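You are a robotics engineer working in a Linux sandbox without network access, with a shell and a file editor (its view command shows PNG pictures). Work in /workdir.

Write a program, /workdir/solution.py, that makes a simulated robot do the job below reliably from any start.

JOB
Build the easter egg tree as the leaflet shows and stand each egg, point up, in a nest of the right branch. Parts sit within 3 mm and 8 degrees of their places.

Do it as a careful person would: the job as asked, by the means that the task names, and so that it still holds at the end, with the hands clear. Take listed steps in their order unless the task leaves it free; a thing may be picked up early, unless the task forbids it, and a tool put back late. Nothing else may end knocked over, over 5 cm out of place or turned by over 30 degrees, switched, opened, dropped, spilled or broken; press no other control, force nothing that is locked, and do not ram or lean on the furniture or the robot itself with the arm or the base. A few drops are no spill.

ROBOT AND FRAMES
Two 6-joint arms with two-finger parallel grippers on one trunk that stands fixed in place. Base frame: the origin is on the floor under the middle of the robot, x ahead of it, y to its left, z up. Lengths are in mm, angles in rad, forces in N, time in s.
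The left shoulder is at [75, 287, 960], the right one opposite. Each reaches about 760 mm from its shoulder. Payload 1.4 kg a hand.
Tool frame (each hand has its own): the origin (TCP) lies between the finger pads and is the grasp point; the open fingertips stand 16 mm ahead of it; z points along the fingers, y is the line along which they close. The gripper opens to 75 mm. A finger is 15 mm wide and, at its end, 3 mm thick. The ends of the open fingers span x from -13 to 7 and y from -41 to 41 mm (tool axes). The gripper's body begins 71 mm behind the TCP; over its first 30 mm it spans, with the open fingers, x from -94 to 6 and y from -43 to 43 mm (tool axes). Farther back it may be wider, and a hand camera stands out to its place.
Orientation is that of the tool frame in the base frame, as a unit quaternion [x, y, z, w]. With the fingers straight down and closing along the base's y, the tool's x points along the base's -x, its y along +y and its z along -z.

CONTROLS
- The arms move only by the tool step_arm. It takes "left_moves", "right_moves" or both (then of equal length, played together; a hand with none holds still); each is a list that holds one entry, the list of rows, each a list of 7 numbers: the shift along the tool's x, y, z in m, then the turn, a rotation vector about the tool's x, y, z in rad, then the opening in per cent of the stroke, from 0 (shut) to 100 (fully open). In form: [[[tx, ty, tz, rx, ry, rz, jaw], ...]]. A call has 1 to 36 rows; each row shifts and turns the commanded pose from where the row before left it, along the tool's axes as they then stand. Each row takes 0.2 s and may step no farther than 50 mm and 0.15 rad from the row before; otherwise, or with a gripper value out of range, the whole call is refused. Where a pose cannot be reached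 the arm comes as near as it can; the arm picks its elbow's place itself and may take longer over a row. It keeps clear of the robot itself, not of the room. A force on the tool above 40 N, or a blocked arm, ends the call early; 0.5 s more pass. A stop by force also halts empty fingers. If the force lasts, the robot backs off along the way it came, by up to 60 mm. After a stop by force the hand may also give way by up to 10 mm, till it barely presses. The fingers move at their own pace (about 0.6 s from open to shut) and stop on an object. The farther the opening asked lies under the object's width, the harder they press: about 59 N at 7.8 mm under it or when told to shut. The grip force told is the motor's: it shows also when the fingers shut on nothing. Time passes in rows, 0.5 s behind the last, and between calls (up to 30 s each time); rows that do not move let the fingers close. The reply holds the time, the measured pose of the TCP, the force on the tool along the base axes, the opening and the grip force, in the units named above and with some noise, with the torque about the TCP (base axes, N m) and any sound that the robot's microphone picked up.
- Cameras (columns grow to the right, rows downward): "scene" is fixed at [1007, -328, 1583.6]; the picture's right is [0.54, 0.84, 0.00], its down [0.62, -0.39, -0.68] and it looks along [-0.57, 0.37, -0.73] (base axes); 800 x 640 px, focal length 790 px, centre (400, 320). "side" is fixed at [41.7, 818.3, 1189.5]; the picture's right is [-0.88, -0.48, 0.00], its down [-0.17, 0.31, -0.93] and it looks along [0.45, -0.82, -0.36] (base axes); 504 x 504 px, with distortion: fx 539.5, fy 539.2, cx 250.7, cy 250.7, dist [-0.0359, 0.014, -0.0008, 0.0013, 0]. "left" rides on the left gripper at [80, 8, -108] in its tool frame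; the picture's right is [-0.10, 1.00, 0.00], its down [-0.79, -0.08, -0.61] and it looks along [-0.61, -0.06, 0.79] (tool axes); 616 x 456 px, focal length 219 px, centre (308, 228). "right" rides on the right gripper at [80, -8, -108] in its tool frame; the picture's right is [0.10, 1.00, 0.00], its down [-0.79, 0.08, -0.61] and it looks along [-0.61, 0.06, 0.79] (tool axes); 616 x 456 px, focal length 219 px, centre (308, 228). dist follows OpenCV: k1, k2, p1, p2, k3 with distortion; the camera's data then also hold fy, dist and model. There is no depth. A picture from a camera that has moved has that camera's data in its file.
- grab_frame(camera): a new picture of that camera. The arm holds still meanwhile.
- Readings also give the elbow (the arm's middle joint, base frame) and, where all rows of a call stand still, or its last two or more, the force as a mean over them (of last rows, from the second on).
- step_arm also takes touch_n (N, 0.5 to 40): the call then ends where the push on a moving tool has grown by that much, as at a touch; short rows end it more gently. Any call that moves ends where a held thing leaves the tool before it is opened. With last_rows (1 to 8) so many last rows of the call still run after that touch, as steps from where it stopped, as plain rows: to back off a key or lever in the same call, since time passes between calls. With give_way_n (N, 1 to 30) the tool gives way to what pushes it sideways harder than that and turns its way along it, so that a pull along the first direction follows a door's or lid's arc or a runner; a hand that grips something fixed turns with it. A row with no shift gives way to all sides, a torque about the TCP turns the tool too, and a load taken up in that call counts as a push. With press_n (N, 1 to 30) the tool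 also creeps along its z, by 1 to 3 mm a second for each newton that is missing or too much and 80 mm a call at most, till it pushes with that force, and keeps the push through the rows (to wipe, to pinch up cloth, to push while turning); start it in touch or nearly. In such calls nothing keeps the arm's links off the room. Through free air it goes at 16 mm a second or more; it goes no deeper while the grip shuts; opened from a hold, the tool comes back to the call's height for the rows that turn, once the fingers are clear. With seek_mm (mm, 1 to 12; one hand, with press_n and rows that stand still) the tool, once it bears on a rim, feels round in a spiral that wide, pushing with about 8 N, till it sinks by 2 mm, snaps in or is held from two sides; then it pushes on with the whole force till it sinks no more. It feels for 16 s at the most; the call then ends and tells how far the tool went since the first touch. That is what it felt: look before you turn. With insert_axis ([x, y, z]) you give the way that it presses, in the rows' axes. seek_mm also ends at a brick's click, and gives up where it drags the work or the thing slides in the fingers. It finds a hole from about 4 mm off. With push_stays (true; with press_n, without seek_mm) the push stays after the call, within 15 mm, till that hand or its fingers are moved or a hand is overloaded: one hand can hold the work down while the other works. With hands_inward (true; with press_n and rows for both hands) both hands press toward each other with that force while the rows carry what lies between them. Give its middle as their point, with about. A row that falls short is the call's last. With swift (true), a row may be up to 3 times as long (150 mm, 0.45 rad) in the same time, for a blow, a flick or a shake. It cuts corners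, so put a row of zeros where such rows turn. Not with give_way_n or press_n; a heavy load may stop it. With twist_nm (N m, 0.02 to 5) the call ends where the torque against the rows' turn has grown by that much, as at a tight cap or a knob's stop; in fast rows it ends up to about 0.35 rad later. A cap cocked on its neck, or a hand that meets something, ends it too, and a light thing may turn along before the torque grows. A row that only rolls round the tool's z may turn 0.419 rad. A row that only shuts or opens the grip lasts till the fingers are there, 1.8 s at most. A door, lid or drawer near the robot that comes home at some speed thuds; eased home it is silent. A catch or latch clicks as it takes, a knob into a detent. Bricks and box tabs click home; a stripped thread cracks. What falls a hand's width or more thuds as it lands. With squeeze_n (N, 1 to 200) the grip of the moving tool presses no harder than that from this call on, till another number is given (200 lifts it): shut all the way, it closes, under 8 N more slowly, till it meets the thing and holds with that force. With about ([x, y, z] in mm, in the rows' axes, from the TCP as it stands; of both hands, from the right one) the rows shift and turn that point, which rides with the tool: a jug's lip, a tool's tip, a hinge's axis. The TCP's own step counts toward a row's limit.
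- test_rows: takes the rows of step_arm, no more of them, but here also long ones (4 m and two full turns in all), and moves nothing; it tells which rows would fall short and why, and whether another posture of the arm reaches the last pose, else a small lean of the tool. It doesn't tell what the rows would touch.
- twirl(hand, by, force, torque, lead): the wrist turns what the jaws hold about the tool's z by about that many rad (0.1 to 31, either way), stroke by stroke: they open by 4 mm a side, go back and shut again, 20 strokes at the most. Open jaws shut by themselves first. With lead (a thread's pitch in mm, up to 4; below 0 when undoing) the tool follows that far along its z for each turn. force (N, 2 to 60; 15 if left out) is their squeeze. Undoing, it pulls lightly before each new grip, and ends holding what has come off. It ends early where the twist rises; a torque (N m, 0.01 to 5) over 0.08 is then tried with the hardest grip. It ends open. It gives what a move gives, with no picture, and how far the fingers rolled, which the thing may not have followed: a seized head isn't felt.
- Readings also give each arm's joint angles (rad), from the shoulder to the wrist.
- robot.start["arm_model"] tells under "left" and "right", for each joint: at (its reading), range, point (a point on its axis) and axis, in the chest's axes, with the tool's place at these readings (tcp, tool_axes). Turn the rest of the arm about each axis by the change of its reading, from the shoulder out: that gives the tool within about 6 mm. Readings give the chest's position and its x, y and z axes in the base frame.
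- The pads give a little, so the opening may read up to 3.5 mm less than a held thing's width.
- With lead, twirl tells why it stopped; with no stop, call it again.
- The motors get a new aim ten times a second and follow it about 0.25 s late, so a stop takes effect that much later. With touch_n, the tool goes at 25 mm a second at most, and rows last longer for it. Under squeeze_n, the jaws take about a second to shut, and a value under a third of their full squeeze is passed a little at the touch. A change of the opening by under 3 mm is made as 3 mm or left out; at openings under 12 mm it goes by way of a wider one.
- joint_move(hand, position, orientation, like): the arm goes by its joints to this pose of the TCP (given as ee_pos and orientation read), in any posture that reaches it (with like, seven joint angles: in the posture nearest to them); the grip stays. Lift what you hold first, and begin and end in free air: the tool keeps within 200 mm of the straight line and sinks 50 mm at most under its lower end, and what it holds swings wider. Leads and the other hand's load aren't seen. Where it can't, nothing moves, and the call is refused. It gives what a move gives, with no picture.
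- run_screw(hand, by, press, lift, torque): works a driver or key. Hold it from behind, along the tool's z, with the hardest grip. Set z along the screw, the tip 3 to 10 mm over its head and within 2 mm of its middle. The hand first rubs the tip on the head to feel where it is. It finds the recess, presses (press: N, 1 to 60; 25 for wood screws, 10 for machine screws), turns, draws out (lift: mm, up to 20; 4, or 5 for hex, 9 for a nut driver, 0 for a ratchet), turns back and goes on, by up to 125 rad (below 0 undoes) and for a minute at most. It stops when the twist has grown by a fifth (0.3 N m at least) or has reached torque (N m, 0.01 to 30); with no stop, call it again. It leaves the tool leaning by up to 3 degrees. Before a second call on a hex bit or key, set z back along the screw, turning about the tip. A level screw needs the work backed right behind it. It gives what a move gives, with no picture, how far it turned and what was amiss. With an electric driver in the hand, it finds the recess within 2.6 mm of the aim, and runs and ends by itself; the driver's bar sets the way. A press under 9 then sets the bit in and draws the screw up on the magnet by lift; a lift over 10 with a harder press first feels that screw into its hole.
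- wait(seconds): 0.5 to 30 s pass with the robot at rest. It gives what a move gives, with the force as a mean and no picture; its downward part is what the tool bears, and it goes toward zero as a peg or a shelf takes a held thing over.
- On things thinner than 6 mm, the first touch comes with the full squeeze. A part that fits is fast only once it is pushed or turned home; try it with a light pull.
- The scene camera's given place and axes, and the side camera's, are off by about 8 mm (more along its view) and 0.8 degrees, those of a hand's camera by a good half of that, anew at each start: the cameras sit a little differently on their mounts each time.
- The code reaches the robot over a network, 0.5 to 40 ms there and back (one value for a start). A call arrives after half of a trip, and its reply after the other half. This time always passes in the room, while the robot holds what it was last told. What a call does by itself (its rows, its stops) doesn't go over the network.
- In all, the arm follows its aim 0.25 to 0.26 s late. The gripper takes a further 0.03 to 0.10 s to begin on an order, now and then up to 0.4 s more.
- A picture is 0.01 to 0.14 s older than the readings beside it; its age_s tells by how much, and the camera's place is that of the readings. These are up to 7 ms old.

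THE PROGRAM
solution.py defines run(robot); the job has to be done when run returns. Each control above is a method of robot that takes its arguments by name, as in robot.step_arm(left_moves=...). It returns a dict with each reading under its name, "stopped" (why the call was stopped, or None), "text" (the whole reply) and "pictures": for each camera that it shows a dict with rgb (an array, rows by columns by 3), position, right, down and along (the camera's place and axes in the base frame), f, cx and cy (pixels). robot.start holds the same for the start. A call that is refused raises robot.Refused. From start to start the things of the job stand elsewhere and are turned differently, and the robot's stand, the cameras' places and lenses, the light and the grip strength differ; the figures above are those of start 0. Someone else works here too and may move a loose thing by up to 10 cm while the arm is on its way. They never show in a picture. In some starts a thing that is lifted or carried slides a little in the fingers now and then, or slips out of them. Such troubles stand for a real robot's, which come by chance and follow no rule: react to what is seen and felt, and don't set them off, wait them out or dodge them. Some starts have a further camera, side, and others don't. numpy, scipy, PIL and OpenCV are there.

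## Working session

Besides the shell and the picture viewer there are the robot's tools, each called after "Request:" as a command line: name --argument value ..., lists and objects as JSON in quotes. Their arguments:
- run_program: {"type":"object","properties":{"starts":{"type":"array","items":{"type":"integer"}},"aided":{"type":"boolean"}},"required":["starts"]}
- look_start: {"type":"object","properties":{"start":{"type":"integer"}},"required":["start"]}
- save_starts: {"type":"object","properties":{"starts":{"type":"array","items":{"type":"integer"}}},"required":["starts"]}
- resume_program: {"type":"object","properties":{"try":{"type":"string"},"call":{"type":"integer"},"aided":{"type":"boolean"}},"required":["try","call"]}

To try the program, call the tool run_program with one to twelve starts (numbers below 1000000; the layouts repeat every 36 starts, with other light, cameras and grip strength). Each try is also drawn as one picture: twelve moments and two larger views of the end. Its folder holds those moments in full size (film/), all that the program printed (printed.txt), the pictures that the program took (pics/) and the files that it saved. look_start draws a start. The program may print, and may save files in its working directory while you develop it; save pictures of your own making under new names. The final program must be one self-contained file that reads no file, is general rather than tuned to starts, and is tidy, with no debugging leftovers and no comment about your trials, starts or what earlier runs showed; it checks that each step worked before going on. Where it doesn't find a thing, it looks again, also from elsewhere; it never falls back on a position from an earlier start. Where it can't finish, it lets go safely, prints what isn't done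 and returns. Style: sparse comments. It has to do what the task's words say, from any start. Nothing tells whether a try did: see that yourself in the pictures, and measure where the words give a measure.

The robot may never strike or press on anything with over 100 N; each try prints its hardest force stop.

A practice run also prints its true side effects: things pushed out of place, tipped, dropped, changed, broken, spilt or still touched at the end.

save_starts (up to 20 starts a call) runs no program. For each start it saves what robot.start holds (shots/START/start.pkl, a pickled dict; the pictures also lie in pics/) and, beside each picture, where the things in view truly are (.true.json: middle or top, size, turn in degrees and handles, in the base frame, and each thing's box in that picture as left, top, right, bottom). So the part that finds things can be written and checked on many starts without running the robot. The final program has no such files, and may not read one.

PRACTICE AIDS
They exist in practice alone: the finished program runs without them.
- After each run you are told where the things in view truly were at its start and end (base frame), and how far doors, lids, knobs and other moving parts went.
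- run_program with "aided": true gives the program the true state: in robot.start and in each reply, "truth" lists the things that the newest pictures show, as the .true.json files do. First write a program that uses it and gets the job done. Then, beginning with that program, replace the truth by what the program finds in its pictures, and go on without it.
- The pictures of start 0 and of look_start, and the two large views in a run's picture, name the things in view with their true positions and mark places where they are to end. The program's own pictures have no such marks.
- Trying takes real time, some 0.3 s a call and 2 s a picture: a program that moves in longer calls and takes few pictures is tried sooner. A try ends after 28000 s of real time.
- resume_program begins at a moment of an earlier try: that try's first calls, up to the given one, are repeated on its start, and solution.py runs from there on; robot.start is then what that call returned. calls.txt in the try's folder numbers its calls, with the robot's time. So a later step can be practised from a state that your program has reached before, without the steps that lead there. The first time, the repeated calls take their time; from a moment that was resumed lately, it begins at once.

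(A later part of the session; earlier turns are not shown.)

```bash
cd /workdir; sed -n 1,400p src/f_job.py
```

```text
# ---------------------------------------------------------------- the job

STACK = ['trunk piece', 'long branch', 'trunk piece', 'middle branch', 'trunk piece', 'short branch', 'bird']
PARTS = ['foot', *REACH, *EGGS, *EGGS, 'trunk piece', 'trunk piece', 'trunk piece', 'bird']
SYMMETRY = {'trunk piece': 4, 'bird': 1, **dict.fromkeys(REACH, 2)}
HOVER, SLACK = 32, 10


def middle(part):
    return apply(part.T, skin(part.kind)[0].mean(0))


class Site:
    """Where a part is to sit: a pose on a base, which the part enters from `depth` above, in any of `ways` turns."""

    def __init__(self, base, local, depth, ways, supports):
        self.base, self.local, self.depth, self.ways, self.supports = base, local, depth, ways, supports
        self.lift, self.play = (depth + 14, 1.5) if base.kind in REACH else (depth + 22, 0.8)

    def level(self, way=0, up=0):
        return self.base.levelled() @ self.local @ upright(UP * up, way * 2 * np.pi / self.ways)

    def at(self, way=0, up=0):
        """The part's pose: plumb, but where the site is while the tree leans."""
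        return shifted(self.level(way, up), ((self.base.T - self.base.levelled()) @ self.local)[:3, 3])

    def offset(self, part):
        return inv(self.base.T @ self.local) @ part.T

    def near(self, part):
        centre = skin(part.kind)[0].mean(0)
        return np.linalg.norm(apply(self.offset(part), centre) - centre) < 22

    def holds(self, part, lenience=1.0):
        """A part is straight once it is down on its peg; an egg either stands on its flat end or lies well over."""
        off = self.offset(part)
        return (np.linalg.norm(apply(off, UP * 20) - UP * 20) < 5 * lenience and lean(off) < 11 * DEG
                and abs(wrap(heading(off), 2 * np.pi / self.ways)) < 7 * DEG * lenience)

    def seat(self, part):
        """Take a part to sit as its peg or its nest allows."""
        off = self.offset(part)
        T = self.base.T @ self.local @ upright((*np.clip(off[:2, 3] * 0.7, -self.play, self.play), 0), heading(off))
        part.put(T, (0.5, 0.5, 0.15, 0.2, 0.2, 1.5), self.supports[-1])
        self.place = part.local[:3, 3]


class Job:
    def __init__(self, robot):
        self.robot, self.arms = robot, [Arm(robot, 'left'), Arm(robot, 'right')]
        self.board = Thing('board', upright((450, 0, BOARD_LEVEL)), (0.1, 0.1, 0.01, 0.001, 0.001, 0.01))
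        self.furnish()
        self.overseer = Body(camera(robot.start['pictures']['scene']), (10, 10, 10, 1, 1, 1))
        self.parts, self.tree, self.sites, self.rings, self.leads, self.views, self.seen = [], [], {}, [], [], [], {}
        self.steadier = self.latest = None

    def furnish(self):
        """The table, the leaflet's stand behind the board, the robot's own platform and the layer that loose parts lie in."""
        self.table = fixture(box((-230, 600), (-900, 900), (-60, -12)), self.board)
        self.apron = fixture(box((-185, 185), (-410, 410), (-14, -12)), self.board, 'table')
        self.leaflet = fixture(slab([(195, -12), (330, 255), (600, 255), (600, -12)], 450), self.board)
        self.platform = fixture(box((-300, 188), (-418, 418), (808, 884)), None)
        self.layer = fixture(box((-230, 200), (-550, 550), (0, 58)), self.board)

    @property
    def things(self):
        return [self.board, self.apron, self.platform] + self.parts + [thing for arm in self.arms for thing in (arm.hand, arm.forearm)]

    @property
    def free_arms(self):
        return [arm for arm in self.arms if arm is not self.steadier]

    @property
    def stack(self):
        """The parts that are threaded on the foot's peg and on each other, from the bottom up."""
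        return [part for part in self.tree[2:] if part.kind not in EGGS]

    def other(self, arm):
        return self.arms[arm is self.arms[0]]

    def holder(self):
        return next((arm for arm in self.arms if arm.held), None)

    def loose(self, kind):
        return [part for part in self.parts if part.kind == kind and part not in self.tree]

    def missing(self):
        return list((Counter(PARTS) - Counter(part.kind for part in self.parts)).elements())

    def forget(self, part):
        """Give up a part's place as known; it is the first where the part will be sought."""
        self.parts.remove(part)
        self.tree = [other for other in self.tree if other is not part]
        self.leads.append(part)
        part.put(part.T if part.parent in self.tree else shifted(part.T, UP * (BOARD_LEVEL + 20 - middle(part)[2])), np.ones(6))
        for arm in self.arms:
            arm.held = None if arm.held is part else arm.held

    # Looking

    def sight(self, arms, unsteady):
        """Take pictures and keep those whose camera can be fitted to the steady things. Returns their arms."""
        steady = [self.board, self.apron] + [part for part in self.parts if part not in unsteady + [arm.held for arm in self.arms]]
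        self.views, self.seen = [], {}
        for arm, view in [(arm, arm.snap()) for arm in arms]:
            arm.tone = view.balance(self.things, arm.tone)
            if view.locate(self.things, steady) > -0.25:
                arm.allow()
                self.views.append(view)
            else:
                arm.predict()
        return [arm for arm in arms if arm.eye in [view.eye for view in self.views]]

    def look(self, arms):
        """Fit the cameras, the hands and the parts to new pictures. Returns the share of each outline that is borne out."""
        tipping = self.stack if len(self.stack) == len(STACK) else []
        arms = self.sight(arms, riders(self.parts, tipping[0]) if tipping else [])
        if not arms:
            return Counter()
        for part in self.parts:
            tips, turns = 0.8 * (part in tipping), 0.3 * (part.kind not in EGGS and part not in self.tree[:2])
            part.loosen((0.2, 0.2, 0, tips, tips, turns))
            if part in self.tree[2:]:
                site = self.sites[part]
                part.tether(site.place, (0.6 * site.play, 0.6 * site.play, 0.2 + 0.6 * tips))
        self.board.loosen((0.3, 0.3, 0, 0, 0, 0.03))
        wanted = [self.board] + self.parts + [arm.hand for arm in arms]
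        self.seen = refine(self.views, self.things, [arm.eye for arm in arms] + wanted, (7, 4, 2.5, 1.5), wanted)
        for branch in tipping[1::2]:
            if self.seen[branch][0] > 40 and self.seen[branch][1] < 0.6:
                fit_tipping(self.views, self.things, branch)
                self.seen = refine(self.views, self.things, riders(self.parts, tipping[0]), (4, 2.5, 1.5), self.parts)
        for arm in arms:
            arm.learn()
        return Counter({thing: share for thing, (_, share) in self.seen.items()})

    def spots(self):
        """Points on the board and on the table round it where a part may rest."""
        cells = np.mgrid[-200:201:4, -560:561:4].reshape(2, -1).T
        spots = apply(self.board.T, np.c_[cells, np.where((abs(cells) < (150, 370)).all(1), 0, -12)])
        return spots[spots[:, 0] > 205]

    def seats(self, kind):
        """The sites on the tree where a lost part of this kind may have come to rest."""
        due, site = self.next_step() if self.tree else (None, None)
        return self.nests(REACH, self.parts) if kind in EGGS else [site] * (kind == due)

    def add(self, part):
        for site in self.seats(part.kind):
            if site.near(part):
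                part.put(part.T, (2, 2, 2, 5, 5, 10), site.supports[-1])
        self.parts.append(part)
        if part.kind == 'foot':
            part.put(upright(part.T[:3, 3], heading(self.board.T)), (3, 3, 0.1, 0.1, 0.1, 0.1))
            self.tree = [part, Thing('peg', part.T, (0.3, 0.3, 0.1, 0.1, 0.1, 1.5), part)]
            self.parts.append(self.tree[1])
        refine(self.views, self.things, [view.eye for view in self.views] + self.parts, (5, 3, 1.5))
        if part.kind == 'trunk piece':
            fit_spin(self.views, self.things, part)

    def search(self, trust=0.85):
        """Seek the missing parts in the newest pictures, the plainest first. What is seen but not trusted becomes a lead."""
        while self.views and self.missing():
            fits = [find(self.views, self.things, kind, self.spots(), [site.at() for site in self.seats(kind)])
                    for kind in dict.fromkeys(self.missing())]
            fits, count = sorted(filter(None, fits), key=lambda fit: -fit.trust), len(self.parts)
            for fit in fits:
                if fit.trust > max(trust, fits[0].trust - 0.3) and Room(self.parts[count:]).gap(part_balls(fit.thing.kind, fit.T)) > -6:
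                    self.add(fit.thing)
            if len(self.parts) == count:
                self.leads += [fit.thing for fit in fits if all(np.linalg.norm(middle(lead) - middle(fit.thing)) > 30 for lead in self.leads)]
                break
        self.leads = [lead for lead in self.leads if lead.kind in self.missing()]

    def review(self, trust=0.85):
        """Give up the parts that the newest pictures do not bear out, and seek them there."""
        fixed = self.tree[:2] + self.stack[:len(STACK) - 1] + [arm.held for arm in self.arms] + self.tree[-1:] * bool(self.steadier)
        for part, (count, share) in self.seen.items():
            if part in self.parts and part not in fixed:
                if part.kind in EGGS and part.parent and count > 25 and share < 0.7:
                    share = self.check_egg(part)
                blurred = count > 35 and share < (0.3 if part.kind == 'bird' else 0.4) and not part.parent
                if blurred or share < 0.6 and likeness(self.views, self.things, part).wrong > 0.4:
                    self.forget(part)
        self.search(trust)

    def check_egg(self, egg):
        """See whether an egg stands upright; one that has toppled counts as loose. Returns the share borne out."""
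        standing = upright((*apply(egg.T, UP * EGG_BELLY)[:2], BOARD_LEVEL))
        if egg.parent:
            standing = min((site.base.T @ site.local for site in self.nests([egg.parent.kind], [])),
                           key=lambda T: np.linalg.norm((T - egg.T)[:3, 3]))
        if egg.parent or lean(egg.T) < 1:
            share = fit_tilt(self.views, self.things, egg, standing).share
        if not egg.parent and lean(egg.T) > 0.8:
            share = fit_lying(self.views, self.things, egg).share
        self.seen[egg] = self.seen[egg][0], share
        if egg in self.tree and self.sites[egg].holds(egg):
            self.sites[egg].seat(egg)
        elif egg in self.tree:
            self.tree.remove(egg)
        return share

    def overlook(self):
        """A picture of the whole table, with its camera fitted to the things."""
        view = View(self.robot.grab_frame(camera='scene')['pictures']['scene'], self.overseer)
        self.overseer.loosen((10, 10, 10, 1, 1, 1))
        tone = view.balance(self.things)
        view.locate(self.things, [self.board, self.apron] + self.parts)
        view.balance(self.things, tone)
        self.views, self.seen = [view], {}

    def anchor(self, arm, view):
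        """Fit a camera, and its hand, while only the board is known: pixels of neither board nor table do not count."""
        arm.eye.loosen((15, 15, 0, 0, 0, 2))
        arm.tone = view.balance(self.things)
        view.verdict *= view.odds.argmax(0) < 2
        merit = view.locate(self.things, [self.board, self.apron], np.inf, (0, 1, 2, 0.3) * 4)
        arm.tone = view.balance(self.things, arm.tone)
        refine([view], self.things, [arm.hand], (16, 10, 5, 2), [arm.hand])
        return merit

    def survey(self):
        self.board.local = find_board(View(self.robot.start['pictures']['scene'], self.overseer), BOARD_LEVEL)
        for arm in self.arms:
            arm.follow([arm.home])
        self.views = [arm.snap() for arm in self.arms]
        told = np.array([arm.eye.T[:3, 3] for arm in self.arms])
        for arm, view in zip(self.arms, self.views):
            self.anchor(arm, view)
        # Lay the scene where both cameras are nearest to their readings.
        seen = np.array([arm.eye.T[:3, 3] for arm in self.arms])
        yaw = np.angle(complex(*(told[0] - told[1])[:2]) / complex(*(seen[0] - seen[1])[:2]))
        shift = upright(told.mean(0) * (1, 1, 0), yaw) @ pose(-seen.mean(0) * (1, 1, 0))
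        for body in [self.board, self.overseer] + [arm.eye for arm in self.arms]:
            body.local = shift @ body.local
        self.search()
        for arm in self.arms:
            arm.eye.loosen((2, 2, 2, 0.3, 0.3, 0.3))
            arm.learn()
        for body in [self.board] + self.parts:
            body.loosen((1.5, 1.5, 0, 0, 0, 0) * np.array(body.parent is None))
        for y in (225, -250):
            self.examine(apply(self.board.T, (0, y, 20)), lambda ray: abs(ray[1]) + 0.2)

    def examine(self, target, worth, trust=0.85):
        """Look at a place from near by, with the arm on its side if it can, and seek the missing parts there."""
        for arm in sorted(self.free_arms, key=lambda arm: np.linalg.norm(arm.foot[:3, 3] - target)):
            if self.watch(arm, target, worth):
                self.look([arm])
                return self.review(trust)

    def study(self, egg):
        """Look at an egg that is not upright with both cameras: to one, its blunt end may pass for its point."""
        arms = [arm for arm in self.free_arms if self.watch(arm, middle(egg), lambda ray: 1.1 - abs(ray @ egg.T[:3, 2]))]
        egg.loosen((2, 2, 0, 0, 0, 5))
        self.look(arms)
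        if self.views:
            self.check_egg(egg)
        self.review()

    def seek(self, kinds):
        """Follow the leads, and look at one place after another until no part of these kinds is missing."""
        tour, followed = list(product((0, 1), [(0, -280), (0, 0), (0, 280), (-120, -120), (-120, 120), (0, -440), (0, 440)])), []
        overlooked = False
        while tour:
            repeats = [sum(np.linalg.norm(middle(lead) - place) < 40 for place in followed) for lead in self.leads]
            if min(repeats, default=3) < 3:
                lead = self.leads.pop(np.argmin(repeats))
                across = lead.T[:3, 1] if lead.kind == 'bird' else turn(2, min(repeats) * 2.1) @ (0.3, 0, -1)
                followed.append(middle(lead))
                self.examine(middle(lead), lambda ray: abs(ray @ across) ** 2, 0.8 - 0.13 * min(repeats))
            elif set(kinds) & set(self.missing()):
                if len(tour) % 4 == 2 and not overlooked:
                    overlooked = True
                    self.overlook()
                    self.search(np.inf)
                    continue
                (axis, (x, y)), overlooked = tour.pop(0), False
                self.examine(apply(self.board.T, (x, y, 20)), lambda ray: abs(ray[axis]) + 0.2)
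            else:
                break
        self.leads = []

    # Moving

    def load(self, arm):
        hand = hand_balls(round(max(arm.opening, arm.jaw)))
        return np.r_[hand, part_balls(arm.held.kind, inv(arm.hand.T) @ arm.held.T)] if arm.held else hand

    def obstacles(self, but):
        return [self.board, self.table, self.leaflet, self.platform] + [part for part in self.parts if part is not but]

    def room(self, arm, more=np.zeros((0, 4))):
        """What is in the arm's way: while a part is missing, that is the whole layer that it may lie in."""
        other = self.other(arm)
        balls = np.r_[other.balls(other.q, self.load(other)), more] + (0, 0, 0, 12)
        return Room(self.obstacles(arm.held) + [self.layer] * bool(self.missing()), balls)

    def way(self, arm, goal):
        """A free way to a posture; the other arm is parked if it bars it."""
        if goal is None:
            raise Mishap(f'the {arm.name} arm cannot reach')
        other, hand = self.other(arm), self.load(arm)
        barred = apart(self.room(arm).balls, arm.balls(goal, hand)).min() < 15
        way = None if barred else route(arm, goal, self.room(arm), hand, 200)
        if way is None and other is self.steadier:
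            way = route(arm, goal, self.room(arm), hand, 1000)
        if way is None and abs(other.q - other.park).max() > 0.1:
            self.relieve()
            aside = route(other, other.park, self.room(other), self.load(other), 1500)
            if aside:
                other.follow(aside)
        way = way or route(arm, goal, self.room(arm), hand, 1500)
        if way is None:
            raise Mishap(f'no free way for the {arm.name} arm')
        return way

    def travel(self, arm, T):
        """Take the tool to T; where the arm is unsure of its place, look before the last stretch."""
        way = self.way(arm, arm.joints(T, 0, SPARE))
        far = [i for i, q in enumerate(way) if np.linalg.norm((arm.tool(q) - T)[:3, 3]) > 55]
        if far and arm.unsure(way[-1]) > 3:
            arm.follow(way[:far[-1] + 1])
            self.look([arm])
            way = self.way(arm, arm.joints(T, 0, SPARE))
        arm.follow(way)

    def watch(self, arm, target, worth=None, keep_off=np.zeros((0, 4))):
        """Bring the arm's camera to a place with a clear view of the target."""
        room, hand, other, tries = self.room(arm, keep_off), self.load(arm), self.other(arm), 0
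        points = target + np.array(box((-12, 12), (-12, 12), (-10, 14)))
        for q in vantages(arm, target, worth):
            if room.gap(arm.balls(q, hand)) < 22:
                continue
            fingers = Thing('hand', arm.tool(q), np.ones(6))
            fingers.solids, eye = arm.hand.solids, (fingers.T @ arm.mount)[:3, 3]
            depth = cast(self.parts + [self.platform, other.hand, fingers], eye, unit(points - eye))[0]
            if (depth < np.linalg.norm(points - eye, axis=1) - 45).sum() > 1:
                continue
            way, tries = route(arm, q, self.room(arm), hand, 150), tries + 1
            if way:
                arm.follow(way)
            if way or tries == 4:
                return bool(way)
        return False

    # Choosing holds

    def best_move(self, kind, start, site, arms, ways, picking, placing):
        """The easiest hold that takes a part from the pose `start` to the site, in one of so many turns, and its pose there."""
        best, goals = SimpleNamespace(cost=np.inf), [site.at(way) for way in range(0, site.ways, site.ways // ways)]
        for arm, family in product(arms, grasps(kind, start, ways)):
            if family[0].rough and site.base.kind in PEGS:
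                continue
            tools = [goal @ family[0].T for goal in goals]
            costs = [placing(arm, tool, family[0].width + SLACK, site.lift) for tool in tools]
            for (gape, extra), grasp in product(((18, 0), (10, 9)), family):
                cost, opening = min(costs) + extra + 3 * grasp.rough, min(grasp.width + gape, STROKE)
                if cost < best.cost and (cost := cost + picking(arm, start @ grasp.T, opening, HOVER)) < best.cost:
                    best = SimpleNamespace(cost=cost, arm=arm, grasp=grasp, opening=opening, site=site,
                                           end=tools[np.argmin(costs)] @ inv(grasp.T))
        return best

    def nests(self, branches, eggs):
        """The nests of these branches that hold none of these eggs."""
        sites = [Site(branch, pose((side * REACH[branch.kind], 0, NEST_FLOOR)), NEST_TOP - NEST_FLOOR, 72, [branch])
                 for branch in self.tree if branch.kind in branches for side in (-1, 1)]
        return [site for site in sites if not any(site.near(egg) for egg in eggs if egg.kind in EGGS)]

    def stands(self, part, lying, near):
        """Free places to put a part down and take a new hold, the nearest first."""
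        rest, yaws = np.eye(4), (0, 90) if part.kind in REACH else range(0, 360, 45) if part.kind == 'bird' else (0,)
        if lying:
            rest, yaws = upright((0, 0, 0), -np.arctan2(part.T[1, 2], part.T[0, 2])) @ pose(R=part.T[:3, :3]), range(0, 360, 45)
            points = apply(rest, skin(part.kind)[0])
            rest = shifted(rest, -np.r_[points.mean(0)[:2], points[:, 2].min()])
        places = [(p, 0) for p in product((-120, -75, -30, 40, 105), range(-330, 331, 55), [0])
                  if np.linalg.norm(apply(self.board.T, p) - self.tree[0].T[:3, 3]) > 165 * (len(self.stack) > 1)]
        places += [(p, 8) for p in self.rings] * (part.kind in EGGS and not lying)
        room, found = Room([thing for thing in self.parts if thing is not part]), []
        for (p, depth), yaw in product(sorted(places, key=lambda p: np.linalg.norm(apply(self.board.T, p[0]) - near) - 99 * p[1]), yaws):
            local = upright(p, yaw * DEG) @ rest
            points = part_balls(part.kind, local)[:, :3]
            ringed = not depth and self.rings and cdist(self.rings, points).min() < 35
            if (abs(points[:, :2]) < (145, 365)).all() and not ringed and room.gap(part_balls(part.kind, self.board.T @ local)) > 14:
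                ways = 1 if lying or part.kind == 'bird' else 2 if part.kind in REACH else 24
                found.append(Site(self.board, local, depth, ways, []))
        return found

    def rater(self, part, supports):
        balls = [arm.balls(arm.q, self.load(arm)) + (0, 0, 0, 15) for arm in self.arms if arm is self.steadier]
        return Rater(self.obstacles(part), [self.board, self.table, *supports], np.reshape(balls, (-1, 4)))

    def plan(self, part, site, finishers):
        """The next move of a part toward its site, where one of these arms is to put it: straight there, or to a better hold."""
        @cache
        def rater(*supports):
```

```bash
cd /workdir; sed -n 401,804p src/f_job.py
```

```text
            return self.rater(part, supports)

        def move(start, supports, goal):
            for ways in sorted({min(goal.ways, 24), goal.ways}):
                best = self.best_move(part.kind, start, goal, finishers if goal is site else self.free_arms, ways,
                                      rater(*supports), rater(*goal.supports))
                if best.cost < 6:
                    break
            return best

        def via(best, stands, enough, onward):
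            for i, stand in enumerate(stands):
                if best.cost < enough + 12 * i / len(stands):
                    break
                first = move(part.T, under, stand)
                if first.cost + 3 < best.cost and not (stand.near(part) and np.trace(stand.offset(part)) > 3.8):
                    first.cost += 3 + onward(first.end, stand.supports)
                    best = min(best, first, key=lambda option: option.cost)
            return best

        under, halfway, lying = part.chain()[1:3], (part.T[:3, 3] + site.base.T[:3, 3]) / 2, lean(part.T) > 0.8
        stands = self.stands(part, False, halfway)
        best = via(move(part.T, under, site), stands, 7, lambda T, on: min(move(T, on, site).cost, 12 if lying else np.inf))
        if lying and best.cost > 24:
            best = via(best, self.stands(part, True, halfway), 24, lambda T, on: 15 + min(move(T, on, goal).cost for goal in stands[:40:5]))
        return best

    # Handling

    def helpers(self, arm, tool, target):
        """The other arm, if its camera can look across this one's at the target while this one goes to the pose `tool`."""
        other, across = self.other(arm), unit((target - arm.eye.T[:3, 3]) * (1, 1, 0))
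        there = arm.balls(arm.joints(tool, 0, np.inf), self.load(arm))
        return [other] * (other is self.steadier or self.watch(other, target, lambda ray: np.linalg.norm(np.cross(ray, across)), there))

    def confirm(self, arms, part, least):
        """Look at a part that is about to be taken: someone may have moved it."""
        share = self.look(arms)[part]
        if self.views and part.kind in EGGS and not part.parent and share < 0.7:
            share = self.check_egg(part)
        if not part.parent and (share < least or share < least + 0.15 and likeness(self.views, self.things, part).wrong > 0.25):
            self.forget(part)
        self.review()
        if part not in self.parts:
            raise Mishap(f'the {part.kind} is not where it was')

    def pick(self, part, move, site, least):
        arm, grasp, start = move.arm, move.grasp, part.T
        planned, lying, arm.jaw = start @ grasp.T, lean(start) > 0.8, move.opening
        self.travel(arm, shifted(planned, UP * HOVER))
        low = (planned @ arm.mount)[2, 3] < planned[2, 3] - 10
        arms = [arm] + (self.helpers(arm, planned, middle(part)) if low else [])
        part.loosen((3, 3, 0, 0, 0, 0 if part.kind in EGGS and not lying else 5))
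        for attempt in range(5):
            self.confirm(arms, part, least - 0.1 * bool(attempt))
            if part.kind == 'trunk piece' and not attempt:
                fit_spin(self.views, self.things, part)
            if site.holds(part):
                raise Mishap(f'the {part.kind} is in its place after all')
            grasp = min((other for family in grasps(part.kind, part.T, move.site.ways) for other in family),
                        key=lambda other: np.linalg.norm((part.T @ other.T - planned)[:3] * (1, 1, 1, 0.005)))
            goal = part.T @ grasp.T
            change, off = twist(inv(planned) @ goal), (goal - arm.hand.T)[:3, 3]
            if np.linalg.norm(change[3:]) > 30 * DEG or not np.isfinite(self.easiest_way(arm, part, move.site, grasp.T, grasp.width)[0]):
                raise Mishap(f'the {part.kind} is turned otherwise than it seemed')
            if abs(off @ arm.hand.T[:3, 1]) < 2 and abs(off[2]) < 1.8 and np.linalg.norm(off) < 3:
                break
            if attempt:
                arm.hit(goal, UP * 8)
                continue
            if np.linalg.norm(off[:2]) > 6:
                arm.line(shifted(goal, -UP * off[2]))
            arm.line(goal)
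        arm.shut(20 if part.kind in EGGS else 40)
        if not -4.5 < arm.opening - grasp.width < 3:
            arm.open(move.opening)
            self.forget(part)
            raise Mishap(f'no hold on the {part.kind}')
        if part.kind in EGGS and not lying and not part.parent:
            place = apply(inv(self.board.T), start[:3, 3]) * (1, 1, 0)
            self.rings = [ring for ring in self.rings if np.linalg.norm(ring - place) > 20] + [place]
        # The pads bring the part to the middle between them.
        tool, point = arm.hand.T, apply(part.T, grasp.point)
        part.put(shifted(part.T, -tool[:3, 1] * apply(inv(tool), point)[1]), (1, 1, 0.4, 1.5, 1.5, 3 * (part.kind not in EGGS) + 0.1))
        arm.held = part
        self.look(arms)
        part.put(part.T, (0.3, 0.3, 0.3, 1, 1, 2), arm.eye)
        arm.line(shifted(arm.hand.T, UP * HOVER))

    def tool_for(self, arm, T):
        return T @ inv(arm.held.T) @ arm.hand.T

    def track(self, arms, slide):
        """Look, allowing for the held part having slid by about `slide` mm, and try wider if it does not fit."""
        arm, part = arms[0], arms[0].held
        hold = part.local
        part.loosen(np.array([1, 1, 1.5, 1.7, 1.7, 1.7]) * slide)
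        share = self.look(arms)[part]
        if not self.views:
            return
        poor = 0.45 if part.kind == 'bird' else 0.6
        if share < poor + 0.15:
            share = fit_slid(self.views, self.things, part, arm.hand.T[:3, 2]).share
        if part.kind in EGGS and (slide > 1 or share < 0.7):
            share = fit_tilt(self.views, self.things, part, part.T).share
        if share < poor and fit_widely(self.views, self.things, part, arm.hand.T[:3, :3], (5, 0.5, 6, 2, 12, 2)).wrong > 0.35:
            part.local = hold
            raise Mishap(f'the {part.kind} is not in the fingers as it was')
        if slide <= 1 and np.linalg.norm(twist(inv(hold) @ part.local)[3:]) > 14 * DEG:
            raise Mishap(f'the {part.kind} has turned in the fingers')

    def entry_miss(self, arm, tip):
        """How far beside the tip the shoulder alone would bring the held part's socket; its height; the shoulder's way."""
        mouth = arm.held.T[:3, 3]
        arc = np.cross(arm.before[:3, :3] @ turn(2, arm.q[0])[:, 1], mouth - apply(arm.foot, links(arm.q)[0]))
        height = mouth[2] - tip[2, 3]
        return abs((mouth - arc * height / arc[2] - tip[:3, 3]) @ tip[:3, :2]).max(), height, arc / arc[2], -arc[2]

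    def enter(self, arms, site, way):
        """Line the held part's socket up with the peg and lower it over the tip, trying round about if it stands on it."""
        arm = arms[0]
        arm.line(self.tool_for(arm, site.at(way, site.depth + 10)))
        self.track(arms, 0.3)
        for x, y, yaw in [(0, 0, 0), (0, 0, 0), (0.9, 0.9, 3), (-0.9, -0.9, -3), (0.9, -0.9, -3), (-0.9, 0.9, 3)]:
            def tip():
                return site.at(way, site.depth) @ upright((x, y, 0), yaw * DEG)

            for attempt in range(14):
                arm.hit(self.tool_for(arm, shifted(tip(), 3.5 * self.entry_miss(arm, tip())[2])), UP * 9)
                if self.entry_miss(arm, tip())[0] < 0.7 + 0.04 * attempt or attempt % 5 == 4:
                    self.track(arms, 0.2)
                    if self.entry_miss(arm, tip())[0] < 0.55 + 0.04 * attempt:
                        break
            miss, height, _, lever = self.entry_miss(arm, tip())
            if miss < 2.5:
                arm.dip((height + 5) / lever)
                for _ in range(2):
                    if self.entry_miss(arm, tip())[1] > -3:
                        arm.line(self.tool_for(arm, shifted(tip(), -7 * UP)), 5)
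                if self.entry_miss(arm, tip())[1] < -3:
                    self.track(arms, 1)
                    if self.entry_miss(arm, tip())[1] < -2:
                        return
            arm.line(self.tool_for(arm, shifted(tip(), 10 * UP)))
            self.track(arms, 1)
        raise Mishap(f'the {arm.held.kind} does not go on to the peg')

    def lower(self, arms, site, way):
        """Take the held part down its peg or to the board."""
        arm = arms[0]
        for extra in (0.5, -0.5, -2):
            arm.line(self.tool_for(arm, site.level(way, extra)), 8)
            self.track(arms, 0.7)
            if (arm.held.T - site.at(way))[2, 3] < 2:
                return

    def nestle(self, arms, site, way):
        """Bring the held egg to the middle of the nest's floor, pressing a raised nest down until its branch is level."""
        arm, egg = arms[0], arms[0].held

        def aim(goal, tries):
            for _ in range(tries):
                arm.hit(self.tool_for(arm, goal), UP * 8)
                if (abs(egg.T - goal)[:3, 3] < (1, 1, 1.8)).all():
                    break

        arm.line(self.tool_for(arm, site.at(way, site.depth)))
        self.track(arms, 0.3)
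        aim(site.at(way, 5), 3)
        for attempt in range(8):
            raised = (site.at(way) - site.level(way))[2, 3]
            goal = site.level(way) if raised > 2 else shifted(site.at(way), UP * max(-9 - raised, 0))
            aim(goal, 3)
            if np.linalg.norm((egg.T - goal)[:3, 3]) > 12:
                break
            self.track(arms, 0.5)
            off = (egg.T - site.at(way))[:3, 3]
            if np.linalg.norm(off[:2]) < 1.3 + 0.2 * attempt and off[2] < 1.5 + 0.2 * attempt:
                return
        raise Mishap(f'the {egg.kind} does not go down into the nest')

    def easiest_way(self, arm, part, site, hold, width):
        rate = self.rater(part, site.supports)
        return min((rate(arm, site.at(way) @ hold, round(width + SLACK), site.lift, -3), way) for way in range(site.ways))

    def way_into(self, arm, site):
        cost, way = self.easiest_way(arm, arm.held, site, inv(arm.held.T) @ arm.hand.T, arm.opening)
        return way if np.isfinite(cost) else None

    def bring(self, arm, site):
        """Carry the held part to above the site, with the other arm's camera looking across. Returns the turn and the arms."""
        arms = [arm]
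        for _ in range(3):
            way = self.way_into(arm, site)
            if way is None:
                raise Mishap(f'the {arm.held.kind} is held awkwardly')
            tool = self.tool_for(arm, site.at(way))
            self.travel(arm, shifted(tool, UP * site.lift))
            if site.base is not self.board and len(arms) == 1:
                arms += self.helpers(arm, tool, site.at(way, site.depth)[:3, 3])
            self.track(arms, 1.5)
            if arm.held.kind == 'trunk piece' and self.views:
                fit_spin(self.views, self.things, arm.held)
            self.search()
            if any(site.near(part) for part in self.parts if part.kind in EGGS and part is not arm.held):
                raise Mishap('an egg is in the way')
            slid = twist(inv(tool) @ self.tool_for(arm, site.at(way)))
            if np.linalg.norm(slid[:3]) < 8 and np.linalg.norm(slid[3:]) < 8 * DEG:
                break
        return way, arms

    def put(self, arm, site):
        """Seat the held part in the site, let go and see how it sits."""
        part, (way, arms) = arm.held, self.bring(arm, site)
        try:
            if site.base.kind in PEGS:
                self.enter(arms, site, way)
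            (self.nestle if site.depth and part.kind in EGGS else self.lower)(arms, site, way)
        except Mishap:
            arm.line(shifted(arm.hand.T, UP * site.lift))
            raise
        if self.wants_steadying(site):
            self.steadier, arm.held = arm, None
            return part.put(part.T, (1, 1, 1, 2, 2, 3), site.base)
        arm.open(arm.opening + SLACK)
        goal, held, arm.held = site.at(way), part.T, None
        free = bool(site.depth) or lean(goal) > 0.8
        part.put(pose(np.r_[held[:2, 3], goal[2, 3]], (held if part.kind in EGGS else goal)[:3, :3]),
                 (1, 1, 1, 2, 2, 3) if free else (2, 2, 0.1, 0.1, 0.1, 5), site.supports[-1] if site.supports else None)
        arm.line(shifted(arm.hand.T, UP * site.lift))
        if site.base.kind in REACH:
            self.relieve()
        share = self.look(arms)[part]
        if self.views and part.kind in EGGS:
            self.check_egg(part)
        elif self.views and free and share < 0.5:
            self.seen[part] = self.seen[part][0], fit_widely(self.views, self.things, part, np.eye(3), (4, 4, 8, 8, 8, 5)).share
        self.review()

    def wants_steadying(self, site):
        """One egg alone tips one of the longer branches so far that it may topple; it is held until the other is in."""
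        if site.base.kind not in ('long branch', 'middle branch'):
            return False
        return any(not np.allclose(nest.local, site.local) for nest in self.nests([site.base.kind], self.parts))

    def relieve(self):
        """Let go of the egg that is held in its nest, if there is one."""
        arm = self.steadier
        if arm:
            arm.open(arm.opening + SLACK)
            self.steadier = None
            arm.line(shifted(arm.hand.T, UP * 26))
            self.look([arm])

    def shed(self, arm):
        """The last resort: open the hand just above a free place, in whatever posture gets there."""
        hand, room = self.load(arm), Room([part for part in self.parts if part is not arm.held])
        for stand, tilt, swing in product(self.stands(arm.held, False, arm.held.T[:3, 3]), (-20, -50), range(0, 360, 45)):
            R = downward(swing * DEG, tilt * DEG)
            T = pose(stand.at()[:3, 3] + UP * (4 + (hand[:, 3] - hand[:, :3] @ R[2]).max()), R)
            q = arm.joints(T)
            if not stand.depth and strain(q) < 2 and room.gap(arm.balls(q, hand)) > 20:
                self.travel(arm, T)
                arm.open(STROKE)
                self.forget(arm.held)
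                return arm.line(shifted(T, UP * 50))
        raise Mishap(f'there is no place to put the {arm.held.kind} down')

    def set_down(self, arm):
        """Put the held part on the board: upright if the hold allows it, else as it comes."""
        here = arm.held.T[:3, 3]
        for stand in self.stands(arm.held, False, here) + self.stands(arm.held, True, here):
            if self.way_into(arm, stand) is not None:
                return self.put(arm, stand)
        self.shed(arm)

    def retry(self, arm, site, failures):
        """Go on with a part that is still in the hand after so many failures."""
        if failures > 3:
            return self.shed(arm)
        self.track([arm], 1.5)
        if failures == 1 and self.way_into(arm, site) is not None:
            return self.put(arm, site)
        self.set_down(arm)

    def choose(self, parts, site):
        """A part and its next move. The arm far from the eggs takes the first of a pair, so that the other is free to fetch."""
        def best(arms):
            for part in parts:
                move = self.plan(part, site, arms)
                if move.cost < 25 or move.cost < np.inf and len(arms) == 2:
                    return part, move

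        choice = best([self.far_arm(parts)]) if self.wants_steadying(site) else best(self.free_arms) if self.steadier else None
        if not choice:
            self.relieve()
        return choice or best(self.arms)

    def far_arm(self, parts):
        return max(self.arms, key=lambda arm: sum(np.linalg.norm((part.T - arm.foot)[:3, 3]) for part in parts))

    def advance(self, kind, site, attempt):
        """Make one move toward having a part of this kind in the site."""
        if attempt > 4:
            self.relieve()
        if kind == 'bird' and attempt == 0:
            for bird in self.loose(kind):
                self.forget(bird)
        self.seek([] if self.loose(kind) else [kind])
        for egg in self.loose(kind) if kind in EGGS else ():
            if lean(egg.T) > 9 * DEG and egg in self.parts:
                self.study(egg)
        parts = [part for part in self.loose(kind) if site.near(part)] or self.loose(kind)
        if not parts:
            raise Mishap(f'the {kind} is not to be found')
        if site.holds(parts[0], 1 + 0.1 * attempt):
            return
        # A part on its way goes first, then what is near the foot: the branches will hang over it.
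        parts.sort(key=lambda part: np.linalg.norm((part.T - self.tree[0].T)[:2, 3]) * (part is not self.latest))
        choice = self.choose(parts, site)
        if not choice:
            self.forget(parts[0])
            raise Mishap(f'no hold takes the {kind} to its place')
        self.latest, move = choice
        self.pick(self.latest, move, site, (0.4 if kind == 'bird' else 0.55) - 0.03 * attempt)
        self.put(move.arm, move.site)

    def fill(self, kind, site):
        failures = 0
        for attempt in range(16):
            failures = failures + 1 if self.holder() else 0
            try:
                self.retry(self.holder(), site, failures) if failures else self.advance(kind, site, attempt)
            except Mishap as trouble:
                print(trouble)
            arm = self.holder()
            if arm and arm.opening < 8:
                self.forget(arm.held)
            for part in self.loose(kind):
                if not self.holder() and site.holds(part, 1 + 0.1 * attempt):
                    site.seat(part)
                    self.tree.append(part)
                    self.sites[part] = site
                    return
        raise Mishap(f'the {kind} is not in its place')

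    def next_step(self):
        """The kind of part that the leaflet asks for next and its site, or no kind when all are there."""
        under = self.tree[:2] + self.stack
        if len(self.stack) < len(STACK):
            kind, owner = STACK[len(self.stack)], [part for part in under if part.kind in PEGS][-1]
            seat = PEGS[owner.kind][0] + BAR_TOP * (under[-1] is not owner)
            square = heading(inv(owner.T) @ self.board.T)
            yaw = square - wrap(square, np.pi / 2) + np.clip(wrap(square, np.pi / 2), -2.5 * DEG, 2.5 * DEG)
            yaw += np.pi / 2 * (kind in ('long branch', 'short branch'))
            return kind, Site(owner, upright(UP * seat, yaw), PEGS[owner.kind][1] - seat, SYMMETRY[kind], under[-2:])
        for kind, branch in EGGS.items():
            sites, fetcher = self.nests([branch], self.tree), self.other(self.far_arm(self.loose(kind)))
            if sites:
                return kind, max(sites, key=lambda site: np.linalg.norm((site.at() - fetcher.foot)[:3, 3]))
        return None, None

    def inspect(self):
        """Look the tree over from both sides; an egg or the bird that does not sit right counts as loose again."""
        self.relieve()
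        arms = [arm for arm in self.arms if self.watch(arm, self.tree[0].T[:3, 3] + UP * 130, lambda ray: abs(ray[1]))]
        eggs = [part for part in self.tree if part.kind in EGGS]
        self.look(arms)
        for egg in eggs:
            if self.views and self.seen[egg][0] > 25:
                self.check_egg(egg)
        self.review()

    def build(self):
        self.survey()
        self.seek(PARTS)
        if not self.tree:
            raise Mishap('the foot is not to be found')
        for _ in range(24):
            if not self.next_step()[0]:
                self.inspect()
            if not self.next_step()[0]:
                return
            self.fill(*self.next_step())
        raise Mishap('not all parts stay in their places')

    def withdraw(self):
        for arm in self.arms:
            try:
                self.relieve()
                if arm.held:
                    self.set_down(arm)
                arm.follow(self.way(arm, arm.park))
            except Mishap as trouble:
                print(trouble)


def run(robot):
    job = Job(robot)
    try:
        job.build()
    except Mishap as trouble:
        print(f'Not done: {trouble}. Not on the tree:', ', '.join((Counter(PARTS) - Counter(part.kind for part in job.tree)).elements()))
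    job.withdraw()
```

```bash
cd /workdir; cat dev/hooks.py; cat dev/ed.py; ls runs | tail -20
```

```text
# ---------------- dev hooks
import pickle as _pk, time as _tm, traceback as _tb
_LOG = open('log.txt', 'w'); _SN = []; _J = [None]; _N = [0, 0]
np.set_printoptions(precision=1, suppress=True, linewidth=220)
def dbg(*a):
    print('[%d %.0fs]' % (_N[0], _T[0]), *a, file=_LOG, flush=True)
_T = [0.0]; _TRUTH = [None]; _TR = {}; _CAP = 1400
class _Rob:
    def __init__(s, r): s.r = r; s.start = r.start; s.Refused = r.Refused
    def __getattr__(s, n):
        f = getattr(s.r, n)
        def g(**k):
            _N[0] += 1
            out = f(**k)
            _T[0] = out.get('time', _T[0])
            if n == 'grab_frame': _N[1] += 1; _TRUTH[0] = out.get('truth'); _TR[_N[1]] = out.get('truth')
            if _T[0] > _CAP: raise TimeoutError('cap')
            if out.get('stopped') or 'sound' in out.get('text', '').lower(): dbg('REPLY', n, out.get('stopped'), [l for l in out['text'].split('\n') if 'sound' in l.lower()])
            return out
        return g
def _state(job):
    bodies = [job.board] + job.parts + [a.hand for a in job.arms] + [a.eye for a in job.arms]
    return dict(bodies=[(getattr(b, 'kind', 'eye'), b.local.copy(), b.cov.copy(), bodies.index(b.parent) if b.parent in bodies else None) for b in bodies],
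                tree=[bodies.index(p) for p in job.tree], sites={bodies.index(p): (bodies.index(x.base), x.local, x.depth, x.ways, x.place) for p, x in job.sites.items() if p in bodies and x.base in bodies}, rings=list(job.rings), steadier=job.steadier and job.steadier.name, overseer=job.overseer.T, call=_N[0], pic=_N[1],
                arms=[{k: (v.copy() if hasattr(v, 'copy') else v) for k, v in vars(a).items() if k not in ('robot', 'eye', 'hand', 'held', 'forearm')} | dict(held=bodies.index(a.held) if a.held in bodies else None, reply={k: v for k, v in a.reply.items() if k not in ('pictures', 'arm_model', 'truth')}) for a in job.arms])
def _wrap(cls, name, after=None, before=None):
    f = getattr(cls, name)
    def g(s, *a, **k):
        t = _tm.process_time(); b = before(s, *a, **k) if before else None
        out = f(s, *a, **k)
        if after: after(s, out, b, _tm.process_time() - t, *a, **k)
        return out
    setattr(cls, name, g)
def _pp(T): return '%s lean %.1f hd %.1f' % (T[:3, 3], lean(T) / DEG, heading(T) / DEG)
def _short(k): return ''.join(w[0] for w in k.split()) if ' ' in k else k[:2]
_MER = []
_wrap(View, 'locate', lambda s, o, b, t, *a: _MER.append(o))
_ft = fit_tipping
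def fit_tipping(views, things, thing):
    T = thing.T; _ft(views, things, thing); dbg('  tipping', thing.kind, twist(inv(T) @ thing.T)[3:] / DEG)
_fs = fit_spin
def fit_spin(views, things, thing):
    T = thing.T; _fs(views, things, thing); dbg('  spin', thing.kind, 'by %.1f' % (twist(inv(T) @ thing.T)[5] / DEG), 'hd %.1f' % (heading(thing.T) / DEG))
_fw = fit_widely
def fit_widely(views, things, thing, *a):
    T = thing.T; s = _fw(views, things, thing, *a); d = twist(inv(T) @ thing.T)
    dbg('  wide', thing.kind, 'share %.2f' % s.share, d[:3], d[3:] / DEG); return s
_fsl = fit_slid
def fit_slid(views, things, thing, way):
    T = thing.T; s = _fsl(views, things, thing, way); dbg('  slid', thing.kind, 'share %.2f by %.1f' % (s.share, (thing.T - T)[:3, 3] @ way)); return s
_fly = fit_lying
def fit_lying(views, things, egg):
    s = _fly(views, things, egg); dbg('  lying', egg.kind, 'share %.2f' % s.share, _pp(egg.T)); return s
_fl = fit_tilt
def fit_tilt(views, things, egg, usual):
    t = _tm.process_time(); s = _fl(views, things, egg, usual); d = inv(usual) @ egg.T
    dbg('  tilt', egg.kind, 'share %.2f q %.2f' % (s.share, s.quality), _pp(d), '%.1fs' % (_tm.process_time() - t)); return s
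def _look_b(s, arms):
    _MER.clear(); _SN.append(dict(before=_state(s), arms=[a.name for a in arms])); return [a.eye.T for a in arms], [a.held.local if a.held else None for a in arms]
def _look_a(s, seen, b, t, arms):
    _SN[-1]['after'] = _state(s)
    d = [twist(inv(e) @ a.eye.T) for e, a in zip(b[0], arms)]
    hd = ['held %s %s' % (twist(inv(h) @ a.held.local)[:3], twist(inv(h) @ a.held.local)[3:] / DEG) for h, a in zip(b[1], arms) if h is not None and a.held]
    seen = s.seen
    dbg('look#%d' % (len(_SN) - 1), *['%s %.1fmm %.1fdeg m%.2f' % (a.name[0], np.linalg.norm(x[:3]), np.linalg.norm(x[3:]) / DEG, m) for a, x, m in zip(arms, d, _MER)], *hd,
        ' '.join('%s:%d/%.0f' % (_short(k.kind), v[0], v[1] * 100) for k, v in seen.items() if v[0] > 15 and (v[1] < 0.6 or k.parent in [a.eye for a in arms] and k.kind != 'hand')), '%.1fs' % t)
_wrap(Job, 'look', _look_a, _look_b)
def _search_a(s, out, b, t, *a):
    dbg('search %.1fs' % t, 'missing', s.missing(), '; '.join('%s %s' % (_short(p.kind), _pp(inv(s.board.T) @ p.T)) for p in s.parts if p not in b))
_wrap(Job, 'search', _search_a, lambda s, *a: list(s.parts))
_wrap(Job, 'survey', lambda s, *a: (dbg('board', _pp(s.board.T), 'hands', [twist(a.mount @ a.hand.local)[:3] for a in s.arms]), _SN.append(dict(after=_state(s), arms=['left', 'right']))))
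def _plan_a(s, m, b, t, part, site, f):
    dbg('plan %.1fs' % t, part.kind, _pp(part.T), 'cost %.1f' % m.cost, *([m.arm.name, 'to', m.site.base.kind, m.end[:3, 3], 'tilt %.0f rough %d' % (np.arcsin(m.grasp.T[2, 0]) / DEG, m.grasp.rough)] if np.isfinite(m.cost) else []))
_wrap(Job, 'plan', _plan_a)
_wrap(Job, 'entry_miss', lambda s, o, b, t, arm, tip: dbg('  miss %.2f h %.1f' % o[:2], np.round((arm.held.T[:3, 3] - o[2] * o[1] - tip[:3, 3])[:2], 2).tolist()) if _tb.extract_stack()[-3].line.startswith(('if self.entry',)) else None)
def _force(a): return np.array(a.reply[a.name + '_contact_force'])
_wrap(Arm, 'line', lambda s, o, b, t, T, *a, **k: dbg('  line', s.name[0], 'err', (s.hand.T - T)[:3, 3], 'F', _force(s)))
_wrap(Arm, 'hit', lambda s, o, b, t, T, *a, **k: dbg('  hit', s.name[0], 'err', (s.hand.T - T)[:3, 3]))
_wrap(Arm, 'dip', lambda s, o, b, t, *a: dbg('  dip', s.name[0], 'moved', (s.hand.T - b)[:3, 3], 'F', _force(s)), lambda s, *a: s.hand.T)
_wrap(Arm, 'shut', lambda s, o, b, t, *a: dbg('  grip', s.name[0], a, s.opening, s.reply[s.name + '_gripper_force']))
_wrap(Arm, 'open', lambda s, o, b, t, *a: dbg('  open', s.name[0], a, s.opening))
_wrap(Job, 'watch', lambda s, o, b, t, arm, target, *a, **k: dbg('watch %.1fs' % t, arm.name, o, 'eye-target', arm.eye.T[:3, 3] - target))
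_wrap(Job, 'travel', lambda s, o, b, t, arm, T, *a, **k: dbg('travel %.1fs' % t, arm.name, 'err', (arm.tool(arm.q) - T)[:3, 3]))
_wrap(Job, 'relieve', None, lambda s: s.steadier and dbg('RELIEVE', s.steadier.name))
_wrap(Job, 'shed', None, lambda s, a: dbg('SHED'))
_wrap(Job, 'study', lambda s, o, b, t, e: dbg('STUDY', e.kind, _pp(e.T)))
_wrap(Job, 'overlook', lambda s, *a: dbg('OVERLOOK'))
_wrap(Job, 'forget', None, lambda s, p: dbg('FORGET', p.kind, _pp(p.T)))
_wrap(Job, 'put', lambda s, o, b, t, arm, site: dbg('PUT', b.kind, 'on', site.base.kind, _pp(inv(site.at()) @ b.T), 'holds', site.holds(b), '| tree leans', np.array([lean(p.T) / DEG for p in s.tree[2:]])), lambda s, arm, site: arm.held)
_wrap(Job, '__init__', lambda s, *a: _J.__setitem__(0, s))
_wrap(Job, 'inspect', lambda s, *a: dbg('INSPECT', '; '.join('%s %s' % (_short(p.kind), _pp(x.offset(p))) for p, x in s.sites.items() if p in s.parts)))
_print = print
def print(*a, **k):
    if 'file' not in k: dbg('>>', *a)
    _print(*a, **k)
_run = run
def run(robot):
    try:
        _run(_Rob(robot))
    except Exception:
        dbg(_tb.format_exc()); _print('CRASH', _tb.format_exc()[-300:])
    finally:
        if _J[0]: _SN.append(dict(after=_state(_J[0]), arms=[]))
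        _pk.dump(_SN, open('snaps.pkl', 'wb')); _pk.dump(_TR, open('truth.pkl', 'wb'))
def edit(p,*pairs):
    p='/workdir/'+p;s=open(p).read()
    for a,b in pairs:
        assert s.count(a)>=1,a
        s=s.replace(a,b,1)
    open(p,'w').write(s)
013_start81
013_start83
013_start86
013_start87
013_start89
013_start92
013_start99
014_start109
014_start110
014_start112
014_start115
014_start116
014_start117
014_start119
014_start122
014_start123
014_start126
014_start135
014_start143
015_start0
```

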